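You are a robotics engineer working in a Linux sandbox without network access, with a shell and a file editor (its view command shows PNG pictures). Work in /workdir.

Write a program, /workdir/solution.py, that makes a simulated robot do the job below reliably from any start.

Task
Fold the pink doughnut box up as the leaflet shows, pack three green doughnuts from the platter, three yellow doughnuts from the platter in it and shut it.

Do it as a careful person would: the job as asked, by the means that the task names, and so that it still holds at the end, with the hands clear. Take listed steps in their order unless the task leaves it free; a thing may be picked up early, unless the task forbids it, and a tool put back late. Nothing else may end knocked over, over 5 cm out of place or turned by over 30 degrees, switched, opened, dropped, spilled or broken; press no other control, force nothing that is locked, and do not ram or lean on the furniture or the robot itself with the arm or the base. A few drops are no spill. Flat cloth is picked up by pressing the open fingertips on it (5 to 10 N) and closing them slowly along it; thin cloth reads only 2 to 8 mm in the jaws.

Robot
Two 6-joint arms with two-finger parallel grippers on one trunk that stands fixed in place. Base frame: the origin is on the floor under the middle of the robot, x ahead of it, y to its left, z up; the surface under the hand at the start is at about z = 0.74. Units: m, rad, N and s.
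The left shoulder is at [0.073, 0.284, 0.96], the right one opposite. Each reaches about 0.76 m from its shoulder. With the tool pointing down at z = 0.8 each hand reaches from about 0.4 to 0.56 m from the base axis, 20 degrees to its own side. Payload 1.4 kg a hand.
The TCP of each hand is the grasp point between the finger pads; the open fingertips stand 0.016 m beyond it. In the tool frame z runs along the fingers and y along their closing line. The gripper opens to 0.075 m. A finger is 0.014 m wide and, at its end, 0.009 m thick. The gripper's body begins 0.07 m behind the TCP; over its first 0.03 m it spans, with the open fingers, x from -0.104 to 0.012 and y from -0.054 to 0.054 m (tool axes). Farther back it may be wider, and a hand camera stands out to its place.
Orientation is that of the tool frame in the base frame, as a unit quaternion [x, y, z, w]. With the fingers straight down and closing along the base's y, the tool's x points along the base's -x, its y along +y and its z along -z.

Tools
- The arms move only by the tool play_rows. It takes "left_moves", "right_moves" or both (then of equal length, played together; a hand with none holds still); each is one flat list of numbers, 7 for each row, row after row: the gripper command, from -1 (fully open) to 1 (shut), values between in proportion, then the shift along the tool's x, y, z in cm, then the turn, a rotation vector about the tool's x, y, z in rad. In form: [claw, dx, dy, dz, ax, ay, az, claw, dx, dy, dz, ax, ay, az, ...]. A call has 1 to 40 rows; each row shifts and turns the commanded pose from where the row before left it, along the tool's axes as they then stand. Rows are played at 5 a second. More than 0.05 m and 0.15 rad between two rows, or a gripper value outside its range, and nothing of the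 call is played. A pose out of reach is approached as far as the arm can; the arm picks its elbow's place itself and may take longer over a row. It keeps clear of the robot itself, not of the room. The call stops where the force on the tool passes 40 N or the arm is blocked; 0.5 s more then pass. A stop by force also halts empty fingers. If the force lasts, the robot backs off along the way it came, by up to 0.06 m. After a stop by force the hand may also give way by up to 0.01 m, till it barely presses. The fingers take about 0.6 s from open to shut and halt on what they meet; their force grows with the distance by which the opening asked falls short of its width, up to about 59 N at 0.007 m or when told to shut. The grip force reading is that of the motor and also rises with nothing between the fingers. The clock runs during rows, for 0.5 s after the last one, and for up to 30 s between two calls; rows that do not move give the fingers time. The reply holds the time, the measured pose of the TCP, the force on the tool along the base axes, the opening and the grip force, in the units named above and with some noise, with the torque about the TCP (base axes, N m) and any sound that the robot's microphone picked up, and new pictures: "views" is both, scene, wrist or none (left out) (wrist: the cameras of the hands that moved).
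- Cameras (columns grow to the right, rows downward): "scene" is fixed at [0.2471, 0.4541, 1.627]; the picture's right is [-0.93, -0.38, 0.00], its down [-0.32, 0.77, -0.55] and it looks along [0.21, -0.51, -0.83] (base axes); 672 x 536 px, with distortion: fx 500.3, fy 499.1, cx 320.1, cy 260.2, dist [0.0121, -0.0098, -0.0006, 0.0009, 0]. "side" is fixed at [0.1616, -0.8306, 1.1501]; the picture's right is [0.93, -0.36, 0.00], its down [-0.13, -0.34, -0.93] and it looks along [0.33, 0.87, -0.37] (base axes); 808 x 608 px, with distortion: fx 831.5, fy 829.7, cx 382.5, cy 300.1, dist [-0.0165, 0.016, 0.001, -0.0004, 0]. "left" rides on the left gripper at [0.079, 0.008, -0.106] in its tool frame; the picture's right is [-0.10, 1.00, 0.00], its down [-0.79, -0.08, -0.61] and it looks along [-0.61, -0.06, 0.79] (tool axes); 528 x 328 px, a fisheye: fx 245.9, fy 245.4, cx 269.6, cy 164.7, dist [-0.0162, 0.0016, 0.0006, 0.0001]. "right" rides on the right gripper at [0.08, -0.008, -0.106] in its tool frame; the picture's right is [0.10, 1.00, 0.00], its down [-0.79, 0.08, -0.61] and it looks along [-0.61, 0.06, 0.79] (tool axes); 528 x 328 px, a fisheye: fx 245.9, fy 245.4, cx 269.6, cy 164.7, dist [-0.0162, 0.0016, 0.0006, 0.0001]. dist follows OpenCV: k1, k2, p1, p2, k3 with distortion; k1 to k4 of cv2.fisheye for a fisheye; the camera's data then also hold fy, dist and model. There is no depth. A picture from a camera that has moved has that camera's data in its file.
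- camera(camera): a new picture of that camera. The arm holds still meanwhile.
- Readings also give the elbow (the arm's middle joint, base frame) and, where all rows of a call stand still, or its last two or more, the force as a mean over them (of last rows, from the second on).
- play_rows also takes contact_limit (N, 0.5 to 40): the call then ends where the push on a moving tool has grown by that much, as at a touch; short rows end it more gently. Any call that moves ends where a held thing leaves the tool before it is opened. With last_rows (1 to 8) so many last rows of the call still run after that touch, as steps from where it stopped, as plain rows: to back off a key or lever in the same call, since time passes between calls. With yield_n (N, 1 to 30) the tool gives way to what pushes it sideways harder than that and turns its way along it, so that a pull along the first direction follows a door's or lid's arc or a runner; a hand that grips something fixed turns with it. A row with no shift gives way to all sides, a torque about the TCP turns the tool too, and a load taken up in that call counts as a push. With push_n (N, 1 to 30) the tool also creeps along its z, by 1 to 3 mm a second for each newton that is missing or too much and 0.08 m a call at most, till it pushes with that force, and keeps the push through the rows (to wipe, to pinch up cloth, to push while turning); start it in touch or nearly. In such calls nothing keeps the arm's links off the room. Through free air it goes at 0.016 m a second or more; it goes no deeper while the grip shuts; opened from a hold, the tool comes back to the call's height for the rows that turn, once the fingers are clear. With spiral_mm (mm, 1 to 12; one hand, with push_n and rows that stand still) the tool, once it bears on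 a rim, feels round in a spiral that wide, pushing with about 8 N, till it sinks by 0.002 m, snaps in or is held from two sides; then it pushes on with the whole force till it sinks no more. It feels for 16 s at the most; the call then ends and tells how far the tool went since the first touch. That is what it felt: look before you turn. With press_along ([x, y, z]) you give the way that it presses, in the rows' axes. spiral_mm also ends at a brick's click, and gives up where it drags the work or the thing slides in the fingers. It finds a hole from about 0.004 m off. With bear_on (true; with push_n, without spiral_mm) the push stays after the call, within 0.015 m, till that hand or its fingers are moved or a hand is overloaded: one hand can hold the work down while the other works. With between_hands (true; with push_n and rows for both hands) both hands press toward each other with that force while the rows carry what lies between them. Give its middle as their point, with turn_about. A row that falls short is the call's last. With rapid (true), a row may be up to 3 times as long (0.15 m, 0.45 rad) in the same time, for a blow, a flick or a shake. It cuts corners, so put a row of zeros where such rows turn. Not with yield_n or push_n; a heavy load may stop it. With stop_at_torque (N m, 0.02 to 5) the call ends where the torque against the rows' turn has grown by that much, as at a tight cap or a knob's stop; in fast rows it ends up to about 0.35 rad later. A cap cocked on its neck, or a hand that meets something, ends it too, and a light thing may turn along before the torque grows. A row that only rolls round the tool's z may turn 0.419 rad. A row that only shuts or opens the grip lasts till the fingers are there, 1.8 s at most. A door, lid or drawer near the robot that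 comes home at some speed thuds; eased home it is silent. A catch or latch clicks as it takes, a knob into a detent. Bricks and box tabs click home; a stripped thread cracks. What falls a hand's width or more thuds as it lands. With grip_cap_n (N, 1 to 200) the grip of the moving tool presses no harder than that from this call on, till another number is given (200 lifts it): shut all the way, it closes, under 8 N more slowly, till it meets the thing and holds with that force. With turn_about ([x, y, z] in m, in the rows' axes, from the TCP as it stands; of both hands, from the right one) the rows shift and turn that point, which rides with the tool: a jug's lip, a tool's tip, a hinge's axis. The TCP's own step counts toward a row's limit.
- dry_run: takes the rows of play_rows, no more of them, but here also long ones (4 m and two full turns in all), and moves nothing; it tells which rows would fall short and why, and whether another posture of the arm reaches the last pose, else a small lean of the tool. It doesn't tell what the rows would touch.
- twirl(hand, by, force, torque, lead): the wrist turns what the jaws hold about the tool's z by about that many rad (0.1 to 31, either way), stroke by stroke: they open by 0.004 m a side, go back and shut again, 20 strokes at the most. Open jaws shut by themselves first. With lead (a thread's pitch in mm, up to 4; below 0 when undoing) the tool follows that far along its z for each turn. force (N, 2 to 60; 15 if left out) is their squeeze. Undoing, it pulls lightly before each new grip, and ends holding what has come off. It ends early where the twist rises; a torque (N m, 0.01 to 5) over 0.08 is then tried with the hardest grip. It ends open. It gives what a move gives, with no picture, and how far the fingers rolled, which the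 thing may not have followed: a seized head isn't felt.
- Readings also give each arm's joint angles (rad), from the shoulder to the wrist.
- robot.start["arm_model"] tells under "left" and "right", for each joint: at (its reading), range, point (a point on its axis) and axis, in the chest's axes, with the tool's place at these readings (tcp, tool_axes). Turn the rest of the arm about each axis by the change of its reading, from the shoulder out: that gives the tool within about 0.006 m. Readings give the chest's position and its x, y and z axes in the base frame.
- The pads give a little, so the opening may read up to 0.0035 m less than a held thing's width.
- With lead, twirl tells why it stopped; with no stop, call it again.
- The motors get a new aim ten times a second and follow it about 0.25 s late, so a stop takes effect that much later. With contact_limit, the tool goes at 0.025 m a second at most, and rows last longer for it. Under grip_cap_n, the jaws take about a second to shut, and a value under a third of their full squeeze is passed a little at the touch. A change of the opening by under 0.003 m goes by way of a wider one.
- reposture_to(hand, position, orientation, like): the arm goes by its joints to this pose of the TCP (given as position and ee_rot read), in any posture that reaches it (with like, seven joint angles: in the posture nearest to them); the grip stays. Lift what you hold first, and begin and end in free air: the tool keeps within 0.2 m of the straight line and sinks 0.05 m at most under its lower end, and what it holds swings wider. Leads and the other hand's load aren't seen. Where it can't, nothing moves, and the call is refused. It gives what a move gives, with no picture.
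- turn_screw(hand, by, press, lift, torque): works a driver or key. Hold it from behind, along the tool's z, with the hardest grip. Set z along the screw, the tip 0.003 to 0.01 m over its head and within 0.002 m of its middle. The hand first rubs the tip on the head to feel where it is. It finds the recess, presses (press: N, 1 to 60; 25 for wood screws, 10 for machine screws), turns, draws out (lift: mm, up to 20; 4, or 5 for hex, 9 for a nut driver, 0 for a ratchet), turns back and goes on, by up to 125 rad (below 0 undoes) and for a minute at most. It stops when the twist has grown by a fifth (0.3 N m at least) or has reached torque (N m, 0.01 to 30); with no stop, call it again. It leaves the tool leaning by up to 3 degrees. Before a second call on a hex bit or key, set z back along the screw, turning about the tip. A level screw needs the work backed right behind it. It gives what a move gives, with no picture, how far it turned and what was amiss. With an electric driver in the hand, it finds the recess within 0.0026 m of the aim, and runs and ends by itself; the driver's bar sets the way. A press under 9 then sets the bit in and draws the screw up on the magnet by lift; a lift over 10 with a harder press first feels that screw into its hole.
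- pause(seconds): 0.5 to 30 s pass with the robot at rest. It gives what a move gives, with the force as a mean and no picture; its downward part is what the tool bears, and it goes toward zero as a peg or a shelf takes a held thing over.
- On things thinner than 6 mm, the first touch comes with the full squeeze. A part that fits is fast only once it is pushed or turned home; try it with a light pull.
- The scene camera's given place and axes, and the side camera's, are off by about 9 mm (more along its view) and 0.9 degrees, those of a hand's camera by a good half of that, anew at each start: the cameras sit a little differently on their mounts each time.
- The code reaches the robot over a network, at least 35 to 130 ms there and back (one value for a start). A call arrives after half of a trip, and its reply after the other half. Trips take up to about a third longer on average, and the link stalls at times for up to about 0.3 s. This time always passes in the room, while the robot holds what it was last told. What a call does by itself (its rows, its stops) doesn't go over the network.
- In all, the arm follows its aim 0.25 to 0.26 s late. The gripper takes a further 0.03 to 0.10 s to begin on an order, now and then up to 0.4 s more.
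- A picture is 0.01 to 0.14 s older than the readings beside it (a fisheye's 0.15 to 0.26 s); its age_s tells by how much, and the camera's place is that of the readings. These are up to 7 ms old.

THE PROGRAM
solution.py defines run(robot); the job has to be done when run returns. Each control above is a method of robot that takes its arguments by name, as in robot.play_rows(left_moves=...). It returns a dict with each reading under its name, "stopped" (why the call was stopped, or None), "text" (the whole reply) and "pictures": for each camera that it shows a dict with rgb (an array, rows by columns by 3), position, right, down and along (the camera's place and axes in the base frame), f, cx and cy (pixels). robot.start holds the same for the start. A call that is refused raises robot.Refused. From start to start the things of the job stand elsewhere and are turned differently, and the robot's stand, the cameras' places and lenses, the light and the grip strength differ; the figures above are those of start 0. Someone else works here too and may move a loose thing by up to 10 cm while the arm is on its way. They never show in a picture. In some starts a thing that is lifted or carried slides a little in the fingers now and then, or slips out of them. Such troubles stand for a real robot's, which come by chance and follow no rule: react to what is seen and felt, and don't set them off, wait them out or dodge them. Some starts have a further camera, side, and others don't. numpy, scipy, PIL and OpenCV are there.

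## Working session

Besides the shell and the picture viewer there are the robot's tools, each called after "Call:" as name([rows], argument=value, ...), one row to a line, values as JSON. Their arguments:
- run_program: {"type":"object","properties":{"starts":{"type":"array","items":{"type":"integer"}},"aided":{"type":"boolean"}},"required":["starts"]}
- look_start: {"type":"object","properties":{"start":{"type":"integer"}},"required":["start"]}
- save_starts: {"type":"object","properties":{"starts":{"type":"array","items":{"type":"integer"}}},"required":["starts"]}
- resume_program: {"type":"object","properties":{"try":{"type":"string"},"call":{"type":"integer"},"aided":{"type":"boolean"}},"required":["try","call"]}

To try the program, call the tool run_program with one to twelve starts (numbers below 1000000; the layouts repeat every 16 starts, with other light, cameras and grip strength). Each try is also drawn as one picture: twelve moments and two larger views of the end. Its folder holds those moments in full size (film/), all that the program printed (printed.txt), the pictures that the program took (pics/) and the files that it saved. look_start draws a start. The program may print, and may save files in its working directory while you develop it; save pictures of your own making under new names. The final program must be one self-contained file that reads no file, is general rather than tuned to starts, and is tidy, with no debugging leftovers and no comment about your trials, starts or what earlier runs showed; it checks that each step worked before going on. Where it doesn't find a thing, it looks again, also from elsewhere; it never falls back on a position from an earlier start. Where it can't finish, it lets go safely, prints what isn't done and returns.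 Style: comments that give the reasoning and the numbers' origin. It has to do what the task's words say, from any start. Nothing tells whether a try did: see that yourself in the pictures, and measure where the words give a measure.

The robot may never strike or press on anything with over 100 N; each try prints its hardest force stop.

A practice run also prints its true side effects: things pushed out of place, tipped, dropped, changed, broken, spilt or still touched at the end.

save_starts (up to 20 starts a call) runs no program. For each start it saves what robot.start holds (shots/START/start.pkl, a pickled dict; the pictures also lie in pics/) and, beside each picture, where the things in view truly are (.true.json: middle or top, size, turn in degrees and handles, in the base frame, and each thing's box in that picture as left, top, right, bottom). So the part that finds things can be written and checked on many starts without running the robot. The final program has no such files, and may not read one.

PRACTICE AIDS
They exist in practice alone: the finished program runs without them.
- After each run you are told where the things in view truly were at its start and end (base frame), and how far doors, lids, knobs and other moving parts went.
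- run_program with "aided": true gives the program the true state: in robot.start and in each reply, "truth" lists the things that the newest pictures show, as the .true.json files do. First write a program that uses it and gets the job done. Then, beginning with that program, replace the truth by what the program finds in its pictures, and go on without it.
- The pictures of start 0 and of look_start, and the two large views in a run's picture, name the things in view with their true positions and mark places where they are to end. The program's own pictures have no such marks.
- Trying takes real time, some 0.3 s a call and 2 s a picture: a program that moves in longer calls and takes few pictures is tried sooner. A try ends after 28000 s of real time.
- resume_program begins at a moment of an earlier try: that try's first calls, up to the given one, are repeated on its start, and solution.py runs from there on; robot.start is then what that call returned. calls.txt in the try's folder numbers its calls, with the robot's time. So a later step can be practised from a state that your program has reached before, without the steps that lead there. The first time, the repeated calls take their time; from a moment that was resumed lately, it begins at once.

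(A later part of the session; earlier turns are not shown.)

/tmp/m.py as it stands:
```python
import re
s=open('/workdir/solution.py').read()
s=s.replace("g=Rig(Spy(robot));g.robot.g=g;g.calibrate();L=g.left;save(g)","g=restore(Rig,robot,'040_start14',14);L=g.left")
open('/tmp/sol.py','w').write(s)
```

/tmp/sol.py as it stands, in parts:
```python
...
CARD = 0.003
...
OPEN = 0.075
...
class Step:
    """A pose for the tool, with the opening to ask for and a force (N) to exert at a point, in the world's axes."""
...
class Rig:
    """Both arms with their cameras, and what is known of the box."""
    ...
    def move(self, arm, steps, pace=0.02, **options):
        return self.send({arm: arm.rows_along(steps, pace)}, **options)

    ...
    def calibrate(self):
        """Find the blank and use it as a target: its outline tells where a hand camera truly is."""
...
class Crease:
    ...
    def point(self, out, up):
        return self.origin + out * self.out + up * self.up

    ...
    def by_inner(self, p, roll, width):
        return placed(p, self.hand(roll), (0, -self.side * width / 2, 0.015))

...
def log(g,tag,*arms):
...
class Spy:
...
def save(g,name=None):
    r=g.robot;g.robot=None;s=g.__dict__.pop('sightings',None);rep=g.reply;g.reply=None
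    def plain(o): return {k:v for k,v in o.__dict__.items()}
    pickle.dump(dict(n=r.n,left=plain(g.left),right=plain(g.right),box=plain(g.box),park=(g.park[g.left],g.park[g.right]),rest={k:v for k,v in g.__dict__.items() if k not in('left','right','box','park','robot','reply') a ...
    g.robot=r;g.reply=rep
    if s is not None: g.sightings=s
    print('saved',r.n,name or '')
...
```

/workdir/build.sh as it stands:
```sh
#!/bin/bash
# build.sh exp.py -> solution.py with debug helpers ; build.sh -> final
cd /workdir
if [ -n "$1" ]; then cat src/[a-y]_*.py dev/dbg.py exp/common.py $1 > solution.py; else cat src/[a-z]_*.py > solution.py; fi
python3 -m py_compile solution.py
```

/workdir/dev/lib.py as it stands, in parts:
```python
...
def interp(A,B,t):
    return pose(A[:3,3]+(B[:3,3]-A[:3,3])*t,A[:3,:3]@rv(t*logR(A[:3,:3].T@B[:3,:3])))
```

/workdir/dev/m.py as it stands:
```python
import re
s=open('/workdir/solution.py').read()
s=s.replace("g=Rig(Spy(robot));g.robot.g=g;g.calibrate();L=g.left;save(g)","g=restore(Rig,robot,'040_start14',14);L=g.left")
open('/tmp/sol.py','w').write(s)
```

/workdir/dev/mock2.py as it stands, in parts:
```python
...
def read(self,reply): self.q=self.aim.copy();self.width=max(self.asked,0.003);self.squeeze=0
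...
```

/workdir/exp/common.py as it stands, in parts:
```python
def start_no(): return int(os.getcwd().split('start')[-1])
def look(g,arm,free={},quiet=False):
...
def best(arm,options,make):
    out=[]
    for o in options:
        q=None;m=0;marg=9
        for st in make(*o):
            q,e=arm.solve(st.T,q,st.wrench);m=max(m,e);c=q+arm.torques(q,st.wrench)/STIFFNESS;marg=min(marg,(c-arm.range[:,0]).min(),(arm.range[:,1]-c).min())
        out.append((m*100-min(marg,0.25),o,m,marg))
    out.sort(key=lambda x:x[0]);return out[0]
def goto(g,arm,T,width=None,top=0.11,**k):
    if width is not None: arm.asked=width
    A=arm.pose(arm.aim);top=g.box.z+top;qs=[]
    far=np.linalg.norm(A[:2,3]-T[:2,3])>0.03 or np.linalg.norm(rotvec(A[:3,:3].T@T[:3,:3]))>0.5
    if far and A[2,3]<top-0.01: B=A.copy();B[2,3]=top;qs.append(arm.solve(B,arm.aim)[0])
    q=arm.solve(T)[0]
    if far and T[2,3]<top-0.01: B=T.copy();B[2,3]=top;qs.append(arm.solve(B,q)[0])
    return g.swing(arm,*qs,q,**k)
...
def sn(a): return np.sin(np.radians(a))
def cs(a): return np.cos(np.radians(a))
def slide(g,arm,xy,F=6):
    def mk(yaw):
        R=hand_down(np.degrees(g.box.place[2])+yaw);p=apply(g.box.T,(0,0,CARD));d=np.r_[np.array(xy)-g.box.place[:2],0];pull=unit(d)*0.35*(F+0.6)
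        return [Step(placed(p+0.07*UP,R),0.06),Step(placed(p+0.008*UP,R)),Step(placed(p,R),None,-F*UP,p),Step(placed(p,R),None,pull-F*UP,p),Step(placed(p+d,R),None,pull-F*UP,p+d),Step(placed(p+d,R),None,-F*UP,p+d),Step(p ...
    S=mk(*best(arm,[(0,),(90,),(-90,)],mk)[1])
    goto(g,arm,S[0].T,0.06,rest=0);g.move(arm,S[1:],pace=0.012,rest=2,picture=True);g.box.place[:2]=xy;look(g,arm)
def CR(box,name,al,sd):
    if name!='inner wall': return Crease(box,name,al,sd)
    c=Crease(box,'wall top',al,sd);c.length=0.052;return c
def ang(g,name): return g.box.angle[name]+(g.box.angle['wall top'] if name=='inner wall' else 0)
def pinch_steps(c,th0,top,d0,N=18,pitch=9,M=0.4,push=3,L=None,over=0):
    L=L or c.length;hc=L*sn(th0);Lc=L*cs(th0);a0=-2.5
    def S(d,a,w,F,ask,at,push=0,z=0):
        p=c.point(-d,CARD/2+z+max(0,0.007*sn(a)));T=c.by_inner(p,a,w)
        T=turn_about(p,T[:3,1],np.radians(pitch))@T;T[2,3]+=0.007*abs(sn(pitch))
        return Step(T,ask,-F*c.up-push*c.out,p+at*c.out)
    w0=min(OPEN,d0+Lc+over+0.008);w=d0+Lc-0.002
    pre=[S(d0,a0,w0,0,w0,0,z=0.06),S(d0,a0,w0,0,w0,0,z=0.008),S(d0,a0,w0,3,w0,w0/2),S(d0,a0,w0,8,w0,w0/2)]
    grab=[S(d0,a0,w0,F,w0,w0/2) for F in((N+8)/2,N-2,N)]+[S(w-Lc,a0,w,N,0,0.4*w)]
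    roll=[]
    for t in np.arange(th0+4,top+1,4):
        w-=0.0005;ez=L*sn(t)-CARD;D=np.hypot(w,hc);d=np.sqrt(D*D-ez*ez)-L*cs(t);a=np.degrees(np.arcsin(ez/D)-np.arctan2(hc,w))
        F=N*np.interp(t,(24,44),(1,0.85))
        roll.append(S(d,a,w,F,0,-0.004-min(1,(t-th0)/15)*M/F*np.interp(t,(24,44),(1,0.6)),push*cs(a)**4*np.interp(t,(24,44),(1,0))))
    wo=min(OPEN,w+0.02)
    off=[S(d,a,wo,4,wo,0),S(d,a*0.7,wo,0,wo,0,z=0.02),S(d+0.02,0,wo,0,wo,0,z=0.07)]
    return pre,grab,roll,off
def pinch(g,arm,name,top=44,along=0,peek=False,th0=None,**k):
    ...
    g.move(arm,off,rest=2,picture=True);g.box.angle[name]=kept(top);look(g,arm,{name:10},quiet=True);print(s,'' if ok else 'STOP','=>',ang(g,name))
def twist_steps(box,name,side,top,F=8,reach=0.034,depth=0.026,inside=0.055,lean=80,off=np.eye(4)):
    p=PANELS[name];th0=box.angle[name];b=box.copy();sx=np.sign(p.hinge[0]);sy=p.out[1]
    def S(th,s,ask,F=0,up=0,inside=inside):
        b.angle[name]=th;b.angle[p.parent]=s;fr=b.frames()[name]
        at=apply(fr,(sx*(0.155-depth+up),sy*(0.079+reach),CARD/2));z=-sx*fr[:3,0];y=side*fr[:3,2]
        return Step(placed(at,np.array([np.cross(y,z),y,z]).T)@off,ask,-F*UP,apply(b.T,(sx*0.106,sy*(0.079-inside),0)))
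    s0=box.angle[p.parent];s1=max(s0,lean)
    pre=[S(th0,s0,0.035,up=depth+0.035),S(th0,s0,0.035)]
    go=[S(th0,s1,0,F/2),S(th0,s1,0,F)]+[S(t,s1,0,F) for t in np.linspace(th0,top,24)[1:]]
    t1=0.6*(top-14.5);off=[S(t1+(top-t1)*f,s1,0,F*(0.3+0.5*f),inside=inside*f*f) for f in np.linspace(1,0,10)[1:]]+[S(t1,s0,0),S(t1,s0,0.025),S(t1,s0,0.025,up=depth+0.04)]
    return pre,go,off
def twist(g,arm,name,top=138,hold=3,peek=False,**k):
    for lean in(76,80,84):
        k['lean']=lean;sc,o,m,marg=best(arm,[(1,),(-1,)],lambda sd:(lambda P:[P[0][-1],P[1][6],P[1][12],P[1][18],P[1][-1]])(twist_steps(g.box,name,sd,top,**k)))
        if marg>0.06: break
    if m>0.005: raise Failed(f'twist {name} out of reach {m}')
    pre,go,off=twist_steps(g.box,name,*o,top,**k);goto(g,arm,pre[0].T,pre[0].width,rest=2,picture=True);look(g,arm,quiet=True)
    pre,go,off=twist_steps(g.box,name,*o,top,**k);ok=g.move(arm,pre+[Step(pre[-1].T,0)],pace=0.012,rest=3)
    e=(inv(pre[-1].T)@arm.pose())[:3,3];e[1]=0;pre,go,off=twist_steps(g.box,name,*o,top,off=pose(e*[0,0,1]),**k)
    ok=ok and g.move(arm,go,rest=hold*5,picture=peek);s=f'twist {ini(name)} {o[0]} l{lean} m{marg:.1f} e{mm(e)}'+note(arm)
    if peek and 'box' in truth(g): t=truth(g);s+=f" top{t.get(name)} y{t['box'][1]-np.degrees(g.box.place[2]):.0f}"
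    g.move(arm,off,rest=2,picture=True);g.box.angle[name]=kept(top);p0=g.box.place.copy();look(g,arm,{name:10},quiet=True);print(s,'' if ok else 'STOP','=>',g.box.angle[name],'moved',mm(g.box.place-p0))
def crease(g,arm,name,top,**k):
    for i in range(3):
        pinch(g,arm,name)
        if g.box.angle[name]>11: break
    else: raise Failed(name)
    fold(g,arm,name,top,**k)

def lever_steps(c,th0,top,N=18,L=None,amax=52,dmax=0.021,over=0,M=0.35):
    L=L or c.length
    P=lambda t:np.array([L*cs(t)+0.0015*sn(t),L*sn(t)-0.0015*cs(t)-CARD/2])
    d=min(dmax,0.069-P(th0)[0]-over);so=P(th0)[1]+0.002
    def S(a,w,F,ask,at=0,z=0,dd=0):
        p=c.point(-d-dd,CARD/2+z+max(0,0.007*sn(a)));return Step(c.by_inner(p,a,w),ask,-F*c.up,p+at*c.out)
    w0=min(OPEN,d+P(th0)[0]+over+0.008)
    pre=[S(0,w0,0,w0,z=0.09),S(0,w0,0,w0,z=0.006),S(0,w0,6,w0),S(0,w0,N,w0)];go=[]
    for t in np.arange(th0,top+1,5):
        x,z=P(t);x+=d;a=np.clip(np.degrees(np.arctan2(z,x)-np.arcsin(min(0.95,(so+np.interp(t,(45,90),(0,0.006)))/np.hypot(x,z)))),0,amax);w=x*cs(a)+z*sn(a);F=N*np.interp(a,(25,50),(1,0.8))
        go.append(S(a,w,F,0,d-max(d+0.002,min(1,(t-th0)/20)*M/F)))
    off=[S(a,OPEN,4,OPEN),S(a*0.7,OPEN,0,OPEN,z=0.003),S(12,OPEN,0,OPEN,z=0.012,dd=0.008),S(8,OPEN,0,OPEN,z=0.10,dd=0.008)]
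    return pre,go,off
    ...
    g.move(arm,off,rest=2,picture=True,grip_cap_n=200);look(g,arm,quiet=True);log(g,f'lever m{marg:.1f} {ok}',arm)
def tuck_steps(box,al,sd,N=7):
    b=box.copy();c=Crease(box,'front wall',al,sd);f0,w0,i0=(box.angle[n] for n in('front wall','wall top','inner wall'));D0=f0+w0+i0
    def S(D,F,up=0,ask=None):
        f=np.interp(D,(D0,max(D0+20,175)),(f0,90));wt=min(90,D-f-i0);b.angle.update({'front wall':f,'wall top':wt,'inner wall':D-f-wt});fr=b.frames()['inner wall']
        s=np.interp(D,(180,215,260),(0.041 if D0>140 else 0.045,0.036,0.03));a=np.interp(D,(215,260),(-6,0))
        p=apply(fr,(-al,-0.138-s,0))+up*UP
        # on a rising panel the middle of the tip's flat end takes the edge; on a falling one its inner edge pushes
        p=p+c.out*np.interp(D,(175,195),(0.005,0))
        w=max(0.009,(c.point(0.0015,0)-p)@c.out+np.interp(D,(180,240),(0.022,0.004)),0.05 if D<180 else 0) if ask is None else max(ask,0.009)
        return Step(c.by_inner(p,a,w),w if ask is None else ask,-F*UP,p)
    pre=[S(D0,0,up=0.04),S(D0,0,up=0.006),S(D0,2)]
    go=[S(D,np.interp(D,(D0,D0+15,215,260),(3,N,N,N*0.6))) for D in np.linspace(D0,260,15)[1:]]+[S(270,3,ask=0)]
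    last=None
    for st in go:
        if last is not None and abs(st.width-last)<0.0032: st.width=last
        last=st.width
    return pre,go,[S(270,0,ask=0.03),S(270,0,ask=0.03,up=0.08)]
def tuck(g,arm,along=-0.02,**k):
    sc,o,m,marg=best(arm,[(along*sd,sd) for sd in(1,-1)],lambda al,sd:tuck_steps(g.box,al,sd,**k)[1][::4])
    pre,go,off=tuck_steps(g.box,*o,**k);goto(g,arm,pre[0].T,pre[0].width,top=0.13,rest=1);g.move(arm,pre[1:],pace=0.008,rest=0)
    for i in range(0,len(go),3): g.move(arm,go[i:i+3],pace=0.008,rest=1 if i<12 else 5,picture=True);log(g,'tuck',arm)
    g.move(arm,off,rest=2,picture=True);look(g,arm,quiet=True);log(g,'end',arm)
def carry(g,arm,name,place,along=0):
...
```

Call:
run_program(starts=[12,14], aided=true)

```text
start 12: the program ran to its end; ended at 313 s after 85 calls; force stops 1, the hardest at 40 N; side effects: none; picture: runs/046_start12/film.png
truly, at the start (base frame, m): pink doughnut box middle [0.399, 0.234, 0.741], turned -7.0 degrees; green doughnut middle [0.421, -0.054, 0.755], turned 114.0 degrees; pink doughnut box inside top [0.399, 0.236, 0.743], turned -7.0 degrees; green doughnut middle [0.448, -0.207, 0.755], turned -170.0 degrees; green doughnut middle [0.511, -0.117, 0.755], turned 43.0 degrees; yellow doughnut middle [0.525, -0.193, 0.755], turned -99.0 degrees; yellow doughnut middle [0.435, -0.13, 0.755], turned -28.0 degrees; yellow doughnut middle [0.498, -0.04, 0.755], turned -175.0 degrees; platter middle [0.473, -0.124, 0.746], turned 10.0 degrees; pink doughnut box left front ear middle [0.254, 0.143, 0.741], turned to -0.0 degrees (shut 90.0, open 0.0); pink doughnut box front wall middle [0.386, 0.129, 0.741], turned to -0.0 degrees (shut 90.0, open 0.0); pink doughnut box left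 side middle [0.266, 0.25, 0.741], turned to 0.0 degrees (shut 90.0, open 0.0); pink doughnut box wall top middle [0.383, 0.101, 0.741], turned to -0.0 degrees (shut 90.0, open 0.0); pink doughnut box inner wall middle [0.38, 0.074, 0.741], turned to -0.0 degrees (shut 90.0, open 0.0); pink doughnut box left back ear middle [0.278, 0.355, 0.741], turned to 0.0 degrees (shut 90.0, open 0.0); pink doughnut box back wall middle [0.411, 0.34, 0.741], turned to -0.0 degrees (shut 90.0, open 0.0)
truly, at the end (base frame, m): pink doughnut box middle [0.402, 0.291, 0.742], turned 1.0 degrees; green doughnut middle [0.421, -0.054, 0.755], turned 114.0 degrees; pink doughnut box inside top [0.402, 0.292, 0.743], turned 1.0 degrees; green doughnut middle [0.448, -0.207, 0.755], turned -170.0 degrees; green doughnut middle [0.511, -0.117, 0.755], turned 43.0 degrees; yellow doughnut middle [0.525, -0.193, 0.755], turned -99.0 degrees; yellow doughnut middle [0.435, -0.13, 0.755], turned -28.0 degrees; yellow doughnut middle [0.498, -0.04, 0.755], turned -175.0 degrees; pink doughnut box inner wall middle [0.405, 0.138, 0.761], turned to 38.4 degrees (shut 90.0, open 0.0); pink doughnut box left front ear middle [0.315, 0.202, 0.773], turned to 71.4 degrees (shut 90.0, open 0.0); pink doughnut box wall top middle [0.405, 0.157, 0.742], turned to 11.8 degrees (shut 90.0, open 0.0); pink doughnut box front wall middle [0.404, 0.184, 0.742], turned to -0.4 degrees (shut 90.0, open 0.0); pink doughnut box right front ear middle [0.493, 0.203, 0.773], turned to 67.3 degrees (shut 90.0, open 0.0); pink doughnut box left side middle [0.287, 0.289, 0.765], turned to 75.3 degrees (shut 90.0, open 0.0); pink doughnut box right side middle [0.518, 0.293, 0.765], turned to 74.8 degrees (shut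 90.0, open 0.0); purple t-shirt middle [0.375, -0.473, 0.77]
truly, parts that move: pink doughnut box left front ear turns from 90 (shut) to 0 (open) degrees: -0 at the start, -1.1 to 135.2 on the way, 71.4 at the end; pink doughnut box front wall turns from 90 (shut) to 0 (open) degrees: -0 at the start, -0.4 to 1 on the way, -0.4 at the end; pink doughnut box left side turns from 90 (shut) to 0 (open) degrees: 0 at the start, 0 to 134 on the way, 75.3 at the end; pink doughnut box wall top turns from 90 (shut) to 0 (open) degrees: -0 at the start, -0 to 29.3 on the way, 11.8 at the end; pink doughnut box inner wall turns from 90 (shut) to 0 (open) degrees: -0 at the start, -0 to 74 on the way, 38.4 at the end; pink doughnut box left back ear turns from 90 (shut) to 0 (open) degrees: 0 at the start, -0.9 to 138.5 on the way, 74.6 at the end; pink doughnut box back wall turns from 90 (shut) to 0 (open) degrees: -0 at the start, -0.8 to 0.2 on the way, -0.1 at the end; pink doughnut box left lid wing turns from 90 (shut) to 0 (open) degrees: 0 at the start, 0 to 0.2 on the way, 0.2 at the end
saved 14 
  look 1.00 [19,-26] -1 
pinch fs -1 m0.6 e-3 [w70 g12 F17] [w22 g0 F8]  => 17.2
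fold fs 1 m0.5 17>135 [w2 g19 F2]  => 76.2
carry [-2,-2,-7] 
twist ffe 1 l76 m0.3 e[1,0,2] [w2 g55 F9] top129.0 y-8  => 72.6 moved [-9,0,35]
  look 0.15 [0,-15] 3 fbe=62+-5(59.0)
  OFF TRUTH [-26,35,-286]
twist fbe -1 l76 m0.3 e[1,0,0] [w2 g55 F10] top119.3 y13  => 59.0 moved [26,-35,286]
carry [-2,-3,10] 
pinch ns 1 m0.4 e6 [w61 g15 F24] [w38 g15 F13]  => 16.8
fold ns 1 m0.2 17>135 [w2 g6 F6]  => 75.2
  OFF TRUTH [5,-6,-57]
twist nfe 1 l76 m0.5 e[4,0,0] [w2 g55 F8] top135.2 y1  => 71.4 moved [-5,6,57]
  OFF TRUTH [6,9,3]
twist nbe -1 l76 m0.4 e[1,0,0] [w2 g55 F4] top138.5 y-1  => 74.6 moved [-2,3,3]
saved 58 
  TXT 64 stopped in row 19 (left hand): the force on the tool passed its limit at 40 N (the readings are from after the stop); the commanded pose is now the measured one
pinch iw -1 m0.7 e0 [w71 g9 F18] [w0 g0 F0] STOP => 2.1
pinch iw -1 m0.7 e1 [w67 g6 F17] [w27 g0 F8]  => 9.8
pinch iw -1 m0.7 e-1 [w68 g8 F17] [w46 g14 F8]  => 12.399999999999999
82 part37 l[-41,-153,16] e[-1,-8,1] r[-2,-1,0] F[-1,-1,11] R15 w47.1 g11 box[3,-5,2]y-2t0 iw=12 wt=23 nfe=71 ffe=67 ns=75 fs=75 nbe=75
83 part67 l[-42,-147,25] e[-1,-10,0] r[-2,0,0] F[0,-4,11] R17 w43.0 g19 box[3,-5,2]y-2t0 iw=30 wt=28
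84 top l[-43,-131,36] e[-3,-12,20] r[-6,3,0] F[-1,-1,18] R20 w23.2 g19 box[5,-1,2]y-2t0 iw=74 wt=15
85 lever m0.8 True l[-43,-165,107] e[1,-1,-2] r[1,-1,0] F[0,-1,-5] R1 w74.6 g0 box[2,-9,2]y-2t0 iw=38 wt=12
saved 85

start 14: the program ran to its end; ended at 300 s after 85 calls; force stops 0; side effects: none; picture: runs/046_start14/film.png
truly, at the start (base frame, m): pink doughnut box middle [0.449, 0.243, 0.741], turned -5.0 degrees; green doughnut middle [0.445, -0.131, 0.755], turned -69.0 degrees; pink doughnut box inside top [0.449, 0.245, 0.743], turned -5.0 degrees; green doughnut middle [0.385, -0.039, 0.755], turned 78.0 degrees; green doughnut middle [0.537, -0.07, 0.755], turned 2.0 degrees; yellow doughnut middle [0.522, -0.147, 0.755], turned 73.0 degrees; yellow doughnut middle [0.369, -0.115, 0.755], turned 149.0 degrees; yellow doughnut middle [0.461, -0.055, 0.755], turned -140.0 degrees; pink doughnut box left front ear middle [0.307, 0.148, 0.741], turned to -0.0 degrees (shut 90.0, open 0.0); pink doughnut box left side middle [0.316, 0.255, 0.741], turned to 0.0 degrees (shut 90.0, open 0.0); pink doughnut box front wall middle [0.44, 0.138, 0.741], turned to -0.0 degrees (shut 90.0, open 0.0); pink doughnut box wall top middle [0.437, 0.11, 0.741], turned to -0.0 degrees (shut 90.0, open 0.0); pink doughnut box inner wall middle [0.435, 0.083, 0.741], turned to -0.0 degrees (shut 90.0, open 0.0); platter middle [0.453, -0.093, 0.746], turned -102.0 degrees; pink doughnut box left back ear middle [0.326, 0.361, 0.741], turned to 0.0 degrees (shut 90.0, open 0.0); pink doughnut box back wall middle [0.459, 0.349, 0.741], turned to -0.0 degrees (shut 90.0, open 0.0)
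truly, at the end (base frame, m): pink doughnut box middle [0.377, 0.251, 0.742], turned 6.0 degrees; green doughnut middle [0.445, -0.131, 0.755], turned -69.0 degrees; pink doughnut box inside top [0.377, 0.253, 0.743], turned 6.0 degrees; green doughnut middle [0.385, -0.039, 0.755], turned 78.0 degrees; green doughnut middle [0.537, -0.07, 0.755], turned 2.0 degrees; yellow doughnut middle [0.522, -0.147, 0.755], turned 73.0 degrees; yellow doughnut middle [0.369, -0.115, 0.755], turned 149.0 degrees; yellow doughnut middle [0.461, -0.055, 0.755], turned -140.0 degrees; pink doughnut box left front ear middle [0.299, 0.153, 0.772], turned to 70.2 degrees (shut 90.0, open 0.0); pink doughnut box wall top middle [0.392, 0.118, 0.742], turned to 1.3 degrees (shut 90.0, open 0.0); pink doughnut box inner wall middle [0.395, 0.09, 0.743], turned to 1.1 degrees (shut 90.0, open 0.0); pink doughnut box front wall middle [0.389, 0.145, 0.742], turned to -0.0 degrees (shut 90.0, open 0.0); pink doughnut box right front ear middle [0.475, 0.173, 0.772], turned to 69.1 degrees (shut 90.0, open 0.0); pink doughnut box left side middle [0.263, 0.238, 0.765], turned to 75.0 degrees (shut 90.0, open 0.0); pink doughnut box right side middle [0.491, 0.264, 0.765], turned to 76.1 degrees (shut 90.0, open 0.0); platter middle [0.453, -0.093, 0.746], turned -102.0 degrees
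truly, parts that move: pink doughnut box left front ear turns from 90 (shut) to 0 (open) degrees: -0 at the start, -1.5 to 133.9 on the way, 70.2 at the end; pink doughnut box left side turns from 90 (shut) to 0 (open) degrees: 0 at the start, 0 to 134 on the way, 75 at the end; pink doughnut box front wall turns from 90 (shut) to 0 (open) degrees: -0 at the start, -0.1 to 1 on the way, -0 at the end; pink doughnut box wall top turns from 90 (shut) to 0 (open) degrees: -0 at the start, -0 to 1.4 on the way, 1.3 at the end; pink doughnut box inner wall turns from 90 (shut) to 0 (open) degrees: -0 at the start, -0.4 to 1.1 on the way, 1.1 at the end; pink doughnut box left back ear turns from 90 (shut) to 0 (open) degrees: 0 at the start, 0 to 0.3 on the way, -0 at the end; pink doughnut box back wall turns from 90 (shut) to 0 (open) degrees: -0 at the start, -0.9 to 0.1 on the way, -0 at the end; pink doughnut box left lid wing turns from 90 (shut) to 0 (open) degrees: 0 at the start, 0 to 0.1 on the way, 0.1 at the end
saved 14 
  look 0.96 [22,-9] -6 
pinch fs -1 m0.6 e-1 [w69 g11 F18] [w29 g0 F8]  => 17.5
fold fs -1 m0.6 18>135 [w2 g51 F4]  => 76.3
carry [-3,-1,-8] 
twist ffe 1 l76 m0.3 e[2,0,5] [w2 g51 F9] top124.1 y-10  => 69.7 moved [-15,-9,123]
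  OFF TRUTH [-4,-10,7]
twist fbe -1 l76 m0.2 e[0,0,0] [w2 g51 F8] top131.4 y3  => 73.1 moved [-2,-6,19]
carry [-9,-1,-17] 
pinch ns 1 m0.4 e6 [w61 g13 F17] [w40 g14 F12]  => 17.3
fold ns 1 m0.1 17>135 [w2 g9 F4]  => 75.2
  OFF TRUTH [12,-13,-85]
twist nfe 1 l76 m0.4 e[2,0,2] [w2 g51 F6] top133.9 y6  => 70.2 moved [-12,13,85]
  TXT 56 left hand out of reach, approached as far as the arm can: row 4 (row 4: the arm would meet the robot's body; short by 0.01 m and 0.0 rad)
twist nbe -1 l76 m0.3 e[4,0,-41] [w35 g0 F0] top-0.0 y2 STOP => -0.0 moved [0,0,0]
saved 58 
pinch iw -1 m0.8 e1 [w72 g8 F19] [w0 g40 F10]  => 0.2
pinch iw -1 m0.7 e1 [w71 g8 F18] [w0 g6 F8]  => 0.2
pinch iw -1 m0.7 e1 [w69 g7 F17] [w0 g32 F7]  => 0.2
82 part25 l[-42,-134,10] e[-2,12,-5] r[2,0,0] F[0,3,14] R18 w28.9 g0 box[-4,4,2]y1t0 nfe=70 ffe=69 ns=75 fs=76
83 part55 l[-42,-124,8] e[-2,15,-19] r[4,0,0] F[1,2,9] R13 w0.0 g39 box[-4,-1,2]y1t0
84 top l[-41,-120,9] e[-1,-1,-7] r[0,0,0] F[0,-3,11] R14 w0.0 g39 box[-4,-1,2]y1t0
85 lever m0.8 True l[-43,-136,107] e[-1,-1,-3] r[0,0,0] F[0,-1,-3] R2 w75.0 g0 box[-5,10,2]y0t0
saved 85
```

```bash
cd /workdir
python3 - <<'E'
s=open('exp/common.py').read()
a=s.index("def lever_steps");b=s.index("def tuck_steps")
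s=s[:a]+'''def lever_steps(c,th0,top,N=19,L=None,amax=52,dmax=0.024,over=0,M=0.4,amin=0):
    L=L or c.length
    P=lambda t:np.array([L*cs(t)+0.0015*sn(t),L*sn(t)-0.0015*cs(t)-CARD/2])
    d=min(dmax,0.069-P(th0)[0]-over);so=P(th0)[1]+0.003
    def S(a,w,F,ask,at=0,z=0,dd=0):
        p=c.point(-d-dd,CARD/2+z+max(0,0.007*sn(a)));return Step(c.by_inner(p,a,w),ask,-F*c.up,p+at*c.out)
    w0=min(OPEN,d+P(th0)[0]+over+0.008)
    pre=[S(0,w0,0,w0,z=0.09),S(0,w0,0,w0,z=0.006),S(0,w0,6,w0),S(0,w0,N-5,w0),S(0,w0,N,w0)];go=[];a=0;t=th0
    while True:
        x,z=P(t);x+=d;free=90+a-t<45
        if not free: a=np.degrees(np.arctan2(z,x)-np.arcsin(min(0.95,so/np.hypot(x,z))))
        a=np.clip(max(a,t-85,amin*(t-th0)/(top-th0)),0,amax);w=max(0.004,x*cs(a)+z*sn(a));F=N*np.interp(a,(25,50),(1,0.8))
        go.append(S(a,w,F,0,d-max(d+0.002,min(1,(t-th0)/20)*M/F)));go[-1].t=t
        if t>=top: break
        t=min(top,t+(10 if free and a>t-80 else 5))
    off=[S(a,OPEN,4,OPEN),S(a*0.7,OPEN,0,OPEN,z=0.003),S(12,OPEN,0,OPEN,z=0.012,dd=0.008),S(8,OPEN,0,OPEN,z=0.10,dd=0.008)]
    return pre,go,off
def lever(g,arm,name,top,along=0,peek=False,cap=15,**k):
    th0=ang(g,name)
    sc,o,m,marg=best(arm,[(along*sd,sd) for sd in(1,-1)],lambda al,sd:(lambda P:[P[0][-1],P[1][-1]])(lever_steps(CR(g.box,name,al,sd),th0,top,**k)))
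    pre,go,off=lever_steps(CR(g.box,name,*o),th0,top,**k);goto(g,arm,pre[0].T,pre[0].width,rest=1)
    ok=g.move(arm,pre[1:],pace=0.012,rest=0) and g.move(arm,go[:1],grip_cap_n=cap,rest=0)
    ok=ok and g.move(arm,go[1:],rest=15,grip_cap_n=cap,picture=peek);log(g,f'top{cap}',arm)
    g.move(arm,off,rest=2,picture=True,grip_cap_n=200);look(g,arm,quiet=True);log(g,f'lever {ok}',arm)
'''+s[b:]
s=s.replace("push=3,L=None,over=0):\n    L=L or c.length;hc=L*sn(th0);Lc=L*cs(th0);a0=-2.5","push=3,L=None,over=0,a0=-2.5):\n    L=L or c.length;hc=L*sn(th0);Lc=L*cs(th0)")
s=s.replace("for lean in(76,80,84):","for lean in(76,80,84) if 'far' in name else (83,):").replace("reach=0.034,depth=0.026","reach=0.038,depth=0.023")
open('exp/common.py','w').write(s)
E
cat > exp/e6.py <<'E'
def run(robot):
    g=Rig(Spy(robot));g.robot.g=g;g.calibrate();L=g.left;save(g)
    try: work(g,L)
    except Failed as e: print('FAILED',e)
def work(g,L):
    x0=g.box.place[0];A=(0.365,0.29,0);B=(0.405,0.27,0)
    slide(g,L,A[:2])
    crease(g,L,'far side',135);carry(g,L,'far side',A)
    twist(g,L,'far front ear',peek=True)
    carry(g,L,'far side',B)
    crease(g,L,'near side',135)
    twist(g,L,'near front ear',peek=True)
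    save(g);cap=[14,17][start_no()//16%2]
    for k in({},dict(a0=-4),dict(a0=-4,pitch=4),dict(a0=-1),dict(pitch=14)):
        pinch(g,L,'inner wall',top=52,M=0.35,along=-0.03,**k)
        if ang(g,'inner wall')>7: break
    else: return
    for i in range(3):
        lever(g,L,'inner wall',140,along=-0.04,peek=True,cap=cap)
        if ang(g,'inner wall')>66: break
    else: return
    save(g)
    for i in range(3):
        pinch(g,L,'front wall',top=48,peek=True,L=0.0515,th0=0,over=max(0,0.05*cs(ang(g,'inner wall')+g.box.angle['front wall'])),along=-0.04);log(g,'pinched',L)
        if g.box.angle['front wall']>8: break
    else: return
    for i in range(2):
        lever(g,L,'front wall',98,L=0.0505,along=-0.04,peek=True,cap=cap,amin=45,over=max(0,0.05*cs(ang(g,'inner wall')+g.box.angle['front wall'])))
        if g.box.angle['front wall']>40: break
    save(g);tuck(g,L);save(g)
E
./build.sh exp/e6.py;python3 dev/mock2.py 14 2>&1 | cut -c1-150 | tail -5
```

```text
pinch iw -1 m0.6 e-0 [w3 g0 F19] [w3 g0 F13]  => 18.0
saved 62 
pinch fw -1 m0.7 e0 [w3 g0 F17] [w3 g0 F12]  => 18
saved 74 
saved 82 
```

Call:
run_program(starts=[14,28], aided=true)

```text
start 14: the program ran to its end; ended at 322 s after 102 calls; force stops 1, the hardest at 40 N; side effects: none; picture: runs/047_start14/film.png
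truly, at the start (base frame, m): pink doughnut box middle [0.449, 0.243, 0.741], turned -5.0 degrees; green doughnut middle [0.445, -0.131, 0.755], turned -69.0 degrees; pink doughnut box inside top [0.449, 0.245, 0.743], turned -5.0 degrees; green doughnut middle [0.385, -0.039, 0.755], turned 78.0 degrees; green doughnut middle [0.537, -0.07, 0.755], turned 2.0 degrees; yellow doughnut middle [0.522, -0.147, 0.755], turned 73.0 degrees; yellow doughnut middle [0.369, -0.115, 0.755], turned 149.0 degrees; yellow doughnut middle [0.461, -0.055, 0.755], turned -140.0 degrees; pink doughnut box left front ear middle [0.307, 0.148, 0.741], turned to -0.0 degrees (shut 90.0, open 0.0); pink doughnut box left side middle [0.316, 0.255, 0.741], turned to 0.0 degrees (shut 90.0, open 0.0); pink doughnut box front wall middle [0.44, 0.138, 0.741], turned to -0.0 degrees (shut 90.0, open 0.0); pink doughnut box wall top middle [0.437, 0.11, 0.741], turned to -0.0 degrees (shut 90.0, open 0.0); pink doughnut box inner wall middle [0.435, 0.083, 0.741], turned to -0.0 degrees (shut 90.0, open 0.0); platter middle [0.453, -0.093, 0.746], turned -102.0 degrees; pink doughnut box left back ear middle [0.326, 0.361, 0.741], turned to 0.0 degrees (shut 90.0, open 0.0); pink doughnut box back wall middle [0.459, 0.349, 0.741], turned to -0.0 degrees (shut 90.0, open 0.0)
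truly, at the end (base frame, m): pink doughnut box middle [0.394, 0.337, 0.742], turned 2.0 degrees; green doughnut middle [0.445, -0.131, 0.755], turned -69.0 degrees; pink doughnut box inside top [0.394, 0.338, 0.743], turned 2.0 degrees; green doughnut middle [0.385, -0.039, 0.755], turned 78.0 degrees; green doughnut middle [0.537, -0.07, 0.755], turned 2.0 degrees; yellow doughnut middle [0.522, -0.147, 0.755], turned 73.0 degrees; yellow doughnut middle [0.369, -0.115, 0.755], turned 149.0 degrees; yellow doughnut middle [0.461, -0.055, 0.755], turned -140.0 degrees; pink doughnut box inner wall middle [0.397, 0.237, 0.8], turned to 3.2 degrees (shut 90.0, open 0.0); pink doughnut box wall top middle [0.398, 0.221, 0.777], turned to 80.4 degrees (shut 90.0, open 0.0); pink doughnut box front wall middle [0.397, 0.237, 0.758], turned to 42.2 degrees (shut 90.0, open 0.0); pink doughnut box left front ear middle [0.31, 0.251, 0.772], turned to 80.7 degrees (shut 90.0, open 0.0); pink doughnut box right front ear middle [0.484, 0.256, 0.772], turned to 79.9 degrees (shut 90.0, open 0.0); pink doughnut box left side middle [0.279, 0.333, 0.765], turned to 75.6 degrees (shut 90.0, open 0.0); pink doughnut box right side middle [0.509, 0.34, 0.765], turned to 76.1 degrees (shut 90.0, open 0.0); pink doughnut box back wall middle [0.391, 0.443, 0.742], turned to -0.0 degrees (shut 90.0, open 0.0)
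truly, parts that move: pink doughnut box left front ear turns from 90 (shut) to 0 (open) degrees: -0 at the start, -0.8 to 137.6 on the way, 80.7 at the end; pink doughnut box left side turns from 90 (shut) to 0 (open) degrees: 0 at the start, 0 to 134.6 on the way, 75.6 at the end; pink doughnut box front wall turns from 90 (shut) to 0 (open) degrees: -0 at the start, -0.2 to 95.4 on the way, 42.2 at the end; pink doughnut box wall top turns from 90 (shut) to 0 (open) degrees: -0 at the start, -0 to 141.3 on the way, 80.4 at the end; pink doughnut box inner wall turns from 90 (shut) to 0 (open) degrees: -0 at the start, -0.3 to 13.3 on the way, 3.2 at the end; pink doughnut box left back ear turns from 90 (shut) to 0 (open) degrees: 0 at the start, -0.4 to 0.3 on the way, -0.4 at the end; pink doughnut box back wall turns from 90 (shut) to 0 (open) degrees: -0 at the start, -0.1 to 0.1 on the way, -0 at the end; pink doughnut box left lid wing turns from 90 (shut) to 0 (open) degrees: 0 at the start, 0 to 0.1 on the way, 0.1 at the end
saved 14 
  look 1.00 [23,-10] -6 
pinch fs -1 m0.5 e-1 [w69 g11 F18] [w30 g0 F8]  => 17.5
fold fs -1 m0.5 18>135 [w2 g51 F6]  => 75.9
carry [-2,-3,-10] 
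twist ffe 1 l76 m0.2 e[1,0,0] [w2 g51 F9] top134.7 y0  => 73.8 moved [1,3,-7]
carry [-5,1,3] 
pinch ns 1 m0.4 e6 [w62 g13 F20] [w40 g14 F13]  => 18.0
fold ns 1 m0.1 18>135 [w2 g10 F5]  => 75.5
  OFF TRUTH [5,-7,-48]
twist nfe 1 l83 m0.6 e[3,0,3] [w2 g51 F8] top135.6 y3  => 72.1 moved [-5,7,48]
saved 51 
pinch iw -1 m0.7 e-1 [w70 g10 F18] [w0 g39 F10]  => 0.5
pinch iw -1 m0.6 e0 [w62 g8 F17] [w0 g14 F9]  => 1.2
pinch iw -1 m0.7 e3 [w62 g9 F17] [w0 g0 F7]  => 8.2
76 top14 l[-41,-130,30] e[-1,-13,16] r[-5,1,0] F[0,-4,16] R20 w46.1 g11 box[-3,20,2]y1t0 iw=13 wt=55 nfe=72 ffe=61 ns=75 fs=76
77 lever True l[-43,-158,107] e[-1,0,-2] r[0,0,0] F[0,-1,-3] R2 w74.9 g0 box[-6,8,2]y1t0 iw=1 wt=29
81 top14 l[-43,-111,16] e[-3,2,1] r[-1,1,0] F[0,2,17] R19 w2.4 g25 box[-6,8,2]y1t0 nfe=86 wt=141 ffe=86
82 lever True l[-41,-138,107] e[-1,0,-2] r[0,0,0] F[0,-1,-4] R2 w75.0 g0 box[-6,6,2]y1t0 nfe=77 wt=80 ffe=76
saved 82 
88 top l[-41,-101,25] e[0,-5,-3] r[-3,0,0] F[0,-1,12] R13 w39.8 g15 box[-4,4,1]y1t0 fw=45 wt=93
pinch fw -1 m0.7 e-0 [w62 g7 F17] [w40 g15 F12]  => 21.0
89 pinched l[-42,-93,74] e[0,2,-2] r[0,0,0] F[1,0,0] R2 w74.6 g0 box[-5,5,2]y1t0 wt=80 fw=21
93 top14 l[-42,-85,26] e[-2,-8,2] r[-3,1,0] F[0,-2,14] R17 w25.3 g10 box[-5,5,1]y1t0 fw=95 wt=62 nfe=120 ffe=119
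94 lever True l[-41,-100,107] e[-2,0,-2] r[0,0,0] F[0,-1,-4] R1 w74.7 g0 box[-6,8,2]y1t0 wt=65 nfe=77 fw=52 ffe=77
saved 94 
97 tuck l[-22,-85,63] e[-2,-1,-11] r[0,0,0] F[0,0,0] R4 w49.5 g0 box[-5,8,1]y1t0 wt=93 fw=62 nfe=101 ffe=101
98 tuck l[-22,-67,47] e[-2,2,-3] r[0,0,0] F[1,1,9] R8 w72.1 g1 box[-5,12,1]y1t0 iw=4 fw=86 nfe=138 ffe=136 ns=92 fs=91
99 tuck l[-22,-61,46] e[-2,8,16] r[2,0,0] F[0,1,19] R20 w55.4 g1 box[-5,11,1]y1t0
100 tuck l[-21,-61,48] e[-1,11,25] r[4,0,0] F[1,2,24] R26 w36.6 g30 box[-5,12,1]y1t0
  TXT 101 stopped in row 3 (left hand): the force on the tool passed its limit at 40 N (the readings are from after the stop); the commanded pose is now the measured one
101 tuck l[-23,-72,55] e[0,0,0] r[0,0,0] F[0,0,0] R4 w19.9 g0 box[-6,34,1]y-0t0 fw=64 nfe=94 ffe=93 ns=80 fs=80
  look 0.14 [-2,7] -1 
  OFF TRUTH [2,-35,3]
102 end l[-18,-125,96] e[1,-1,-4] r[0,0,0] F[0,0,-6] R1 w29.8 g0 box[-5,4,2]y0t0 wt=80 fw=42 nfe=81 ffe=80 ns=76 fs=76
saved 102

start 28: the program ran to its end; ended at 291 s after 90 calls; force stops 0; side effects: none; picture: runs/047_start28/film.png
truly, at the start (base frame, m): pink doughnut box middle [0.399, 0.234, 0.741], turned -7.0 degrees; green doughnut middle [0.421, -0.054, 0.755], turned 114.0 degrees; pink doughnut box inside top [0.399, 0.236, 0.743], turned -7.0 degrees; green doughnut middle [0.448, -0.207, 0.755], turned -170.0 degrees; green doughnut middle [0.511, -0.117, 0.755], turned 43.0 degrees; yellow doughnut middle [0.525, -0.193, 0.755], turned -99.0 degrees; yellow doughnut middle [0.435, -0.13, 0.755], turned -28.0 degrees; yellow doughnut middle [0.498, -0.04, 0.755], turned -175.0 degrees; purple t-shirt middle [0.375, -0.473, 0.77]; pink doughnut box left front ear middle [0.254, 0.143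, 0.741], turned to -0.0 degrees (shut 90.0, open 0.0); washing basket middle [0.37, -0.465, 0.762], turned -90.0 degrees; pink doughnut box front wall middle [0.386, 0.129, 0.741], turned to -0.0 degrees (shut 90.0, open 0.0); pink doughnut box wall top middle [0.383, 0.101, 0.741], turned to -0.0 degrees (shut 90.0, open 0.0); pink doughnut box inner wall middle [0.38, 0.074, 0.741], turned to -0.0 degrees (shut 90.0, open 0.0); pink doughnut box left side middle [0.266, 0.25, 0.741], turned to 0.0 degrees (shut 90.0, open 0.0); pink doughnut box right front ear middle [0.519, 0.112, 0.741], turned to -0.0 degrees (shut 90.0, open 0.0)
truly, at the end (base frame, m): pink doughnut box middle [0.399, 0.342, 0.742], turned -5.0 degrees; green doughnut middle [0.421, -0.054, 0.755], turned 114.0 degrees; pink doughnut box inside top [0.4, 0.344, 0.743], turned -5.0 degrees; green doughnut middle [0.448, -0.207, 0.755], turned -170.0 degrees; green doughnut middle [0.511, -0.117, 0.755], turned 43.0 degrees; yellow doughnut middle [0.525, -0.193, 0.755], turned -99.0 degrees; yellow doughnut middle [0.435, -0.13, 0.755], turned -28.0 degrees; yellow doughnut middle [0.498, -0.04, 0.755], turned -175.0 degrees; pink doughnut box inner wall middle [0.391, 0.235, 0.802], turned to 74.7 degrees (shut 90.0, open 0.0); pink doughnut box wall top middle [0.39, 0.224, 0.779], turned to 2.3 degrees (shut 90.0, open 0.0); pink doughnut box front wall middle [0.392, 0.244, 0.759], turned to 45.5 degrees (shut 90.0, open 0.0); pink doughnut box left front ear middle [0.306, 0.265, 0.772], turned to 76.8 degrees (shut 90.0, open 0.0); pink doughnut box right front ear middle [0.48, 0.25, 0.772], turned to 75.7 degrees (shut 90.0, open 0.0); pink doughnut box left side middle [0.285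, 0.352, 0.765], turned to 76.0 degrees (shut 90.0, open 0.0); pink doughnut box right side middle [0.514, 0.333, 0.765], turned to 75.8 degrees (shut 90.0, open 0.0); purple t-shirt middle [0.375, -0.473, 0.77]
truly, parts that move: pink doughnut box left front ear turns from 90 (shut) to 0 (open) degrees: -0 at the start, -2 to 135.5 on the way, 76.8 at the end; pink doughnut box front wall turns from 90 (shut) to 0 (open) degrees: -0 at the start, -0.1 to 94.7 on the way, 45.5 at the end; pink doughnut box wall top turns from 90 (shut) to 0 (open) degrees: -0 at the start, -0 to 10 on the way, 2.3 at the end; pink doughnut box inner wall turns from 90 (shut) to 0 (open) degrees: -0 at the start, -0 to 135.8 on the way, 74.7 at the end; pink doughnut box left side turns from 90 (shut) to 0 (open) degrees: 0 at the start, 0 to 135.3 on the way, 76 at the end; pink doughnut box right front ear turns from 90 (shut) to 0 (open) degrees: -0 at the start, -1.7 to 134.2 on the way, 75.7 at the end; pink doughnut box left back ear turns from 90 (shut) to 0 (open) degrees: 0 at the start, -1.3 to 0.2 on the way, -1.2 at the end; pink doughnut box back wall turns from 90 (shut) to 0 (open) degrees: -0 at the start, -0.8 to 0.2 on the way, -0.2 at the end
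saved 14 
  look 1.00 [22,-29] -1 
pinch fs -1 m0.6 e-4 [w71 g8 F18] [w27 g0 F9]  => 15.5
fold fs 1 m0.5 16>135 [w2 g55 F4]  => 75.6
carry [-2,-2,-6] 
twist ffe 1 l76 m0.3 e[0,0,4] [w2 g55 F9] top134.2 y-3  => 72.4 moved [-1,5,-25]
carry [-3,-2,-9] 
pinch ns 1 m0.4 e7 [w59 g10 F20] [w14 g0 F10]  => 15.5
fold ns 1 m0.2 16>135 [w1 g55 F3]  => 75.9
  OFF TRUTH [6,-5,-41]
twist nfe 1 l83 m0.6 e[2,0,0] [w2 g55 F7] top135.5 y1  => 72.0 moved [-6,5,41]
saved 51 
pinch iw -1 m0.7 e3 [w67 g12 F18] [w0 g15 F8]  => 0.6000000000000001
pinch iw -1 m0.7 e3 [w59 g7 F17] [w34 g13 F9]  => 14.1
69 top17 l[-43,-121,12] e[-3,-4,-2] r[-1,1,-1] F[0,-3,12] R13 w2.4 g24 box[4,-7,2]y-2t0 iw=136 wt=7 nfe=74 ns=76 ffe=74 fs=75
70 lever True l[-41,-152,111] e[-1,-3,1] r[0,0,0] F[-1,-1,-2] R0 w74.8 g0 box[3,-9,2]y-2t0 iw=74 wt=2
saved 70 
76 top l[-41,-103,29] e[0,-3,1] r[-1,0,0] F[-1,0,12] R15 w46.2 g14 box[4,-13,1]y-2t0 fw=51 iw=84 wt=6
pinch fw -1 m0.8 e1 [w61 g12 F16] [w46 g14 F12]  => 22.8
77 pinched l[-40,-98,77] e[0,-2,2] r[0,0,0] F[1,0,2] R2 w68.3 g0 box[4,-11,2]y-2t0 iw=74 wt=2 fw=23
81 top17 l[-44,-86,32] e[-4,-10,8] r[-4,2,0] F[-1,-2,15] R20 w26.0 g15 box[4,-11,1]y-2t0 nfe=106 fw=95 iw=67 ns=73 ffe=106
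82 lever True l[-40,-98,110] e[1,-3,1] r[0,0,0] F[0,-1,-2] R2 w75.2 g0 box[3,-10,1]y-1t0 nfe=77 fw=48 ffe=76
saved 82 
85 tuck l[-20,-96,67] e[0,-5,-10] r[-1,0,0] F[-1,0,1] R2 w49.8 g0 box[4,-1,1]y-1t0 iw=92 fw=59 ffe=78 fs=72
86 tuck l[-20,-72,56] e[0,-1,0] r[0,0,0] F[0,0,11] R8 w67.1 g0 box[5,2,1]y-1t0 iw=90 fw=85 nfe=115 ffe=116 ns=76 fs=76
87 tuck l[-21,-61,49] e[-1,9,14] r[2,0,0] F[0,1,19] R16 w53.3 g1 box[5,1,1]y-1t0 fw=94 nfe=129 ffe=131 ns=82 fs=82
88 tuck l[-21,-58,50] e[-1,15,27] r[5,0,-1] F[0,3,26] R24 w32.2 g13 box[5,-3,1]y-2t0
89 tuck l[-28,-81,14] e[-8,-3,-7] r[-1,2,0] F[0,-1,2] R1 w0.0 g42 box[6,54,2]y-3t0 fw=46 iw=75 nfe=77 ffe=76 ns=76 fs=76
  look 0.14 [-5,26] -6 
  OFF TRUTH [-4,-69,16]
90 end l[-20,-162,102] e[-1,-4,1] r[-1,0,0] F[0,-1,-3] R2 w30.0 g0 box[4,-10,2]y-2t0
saved 90
```

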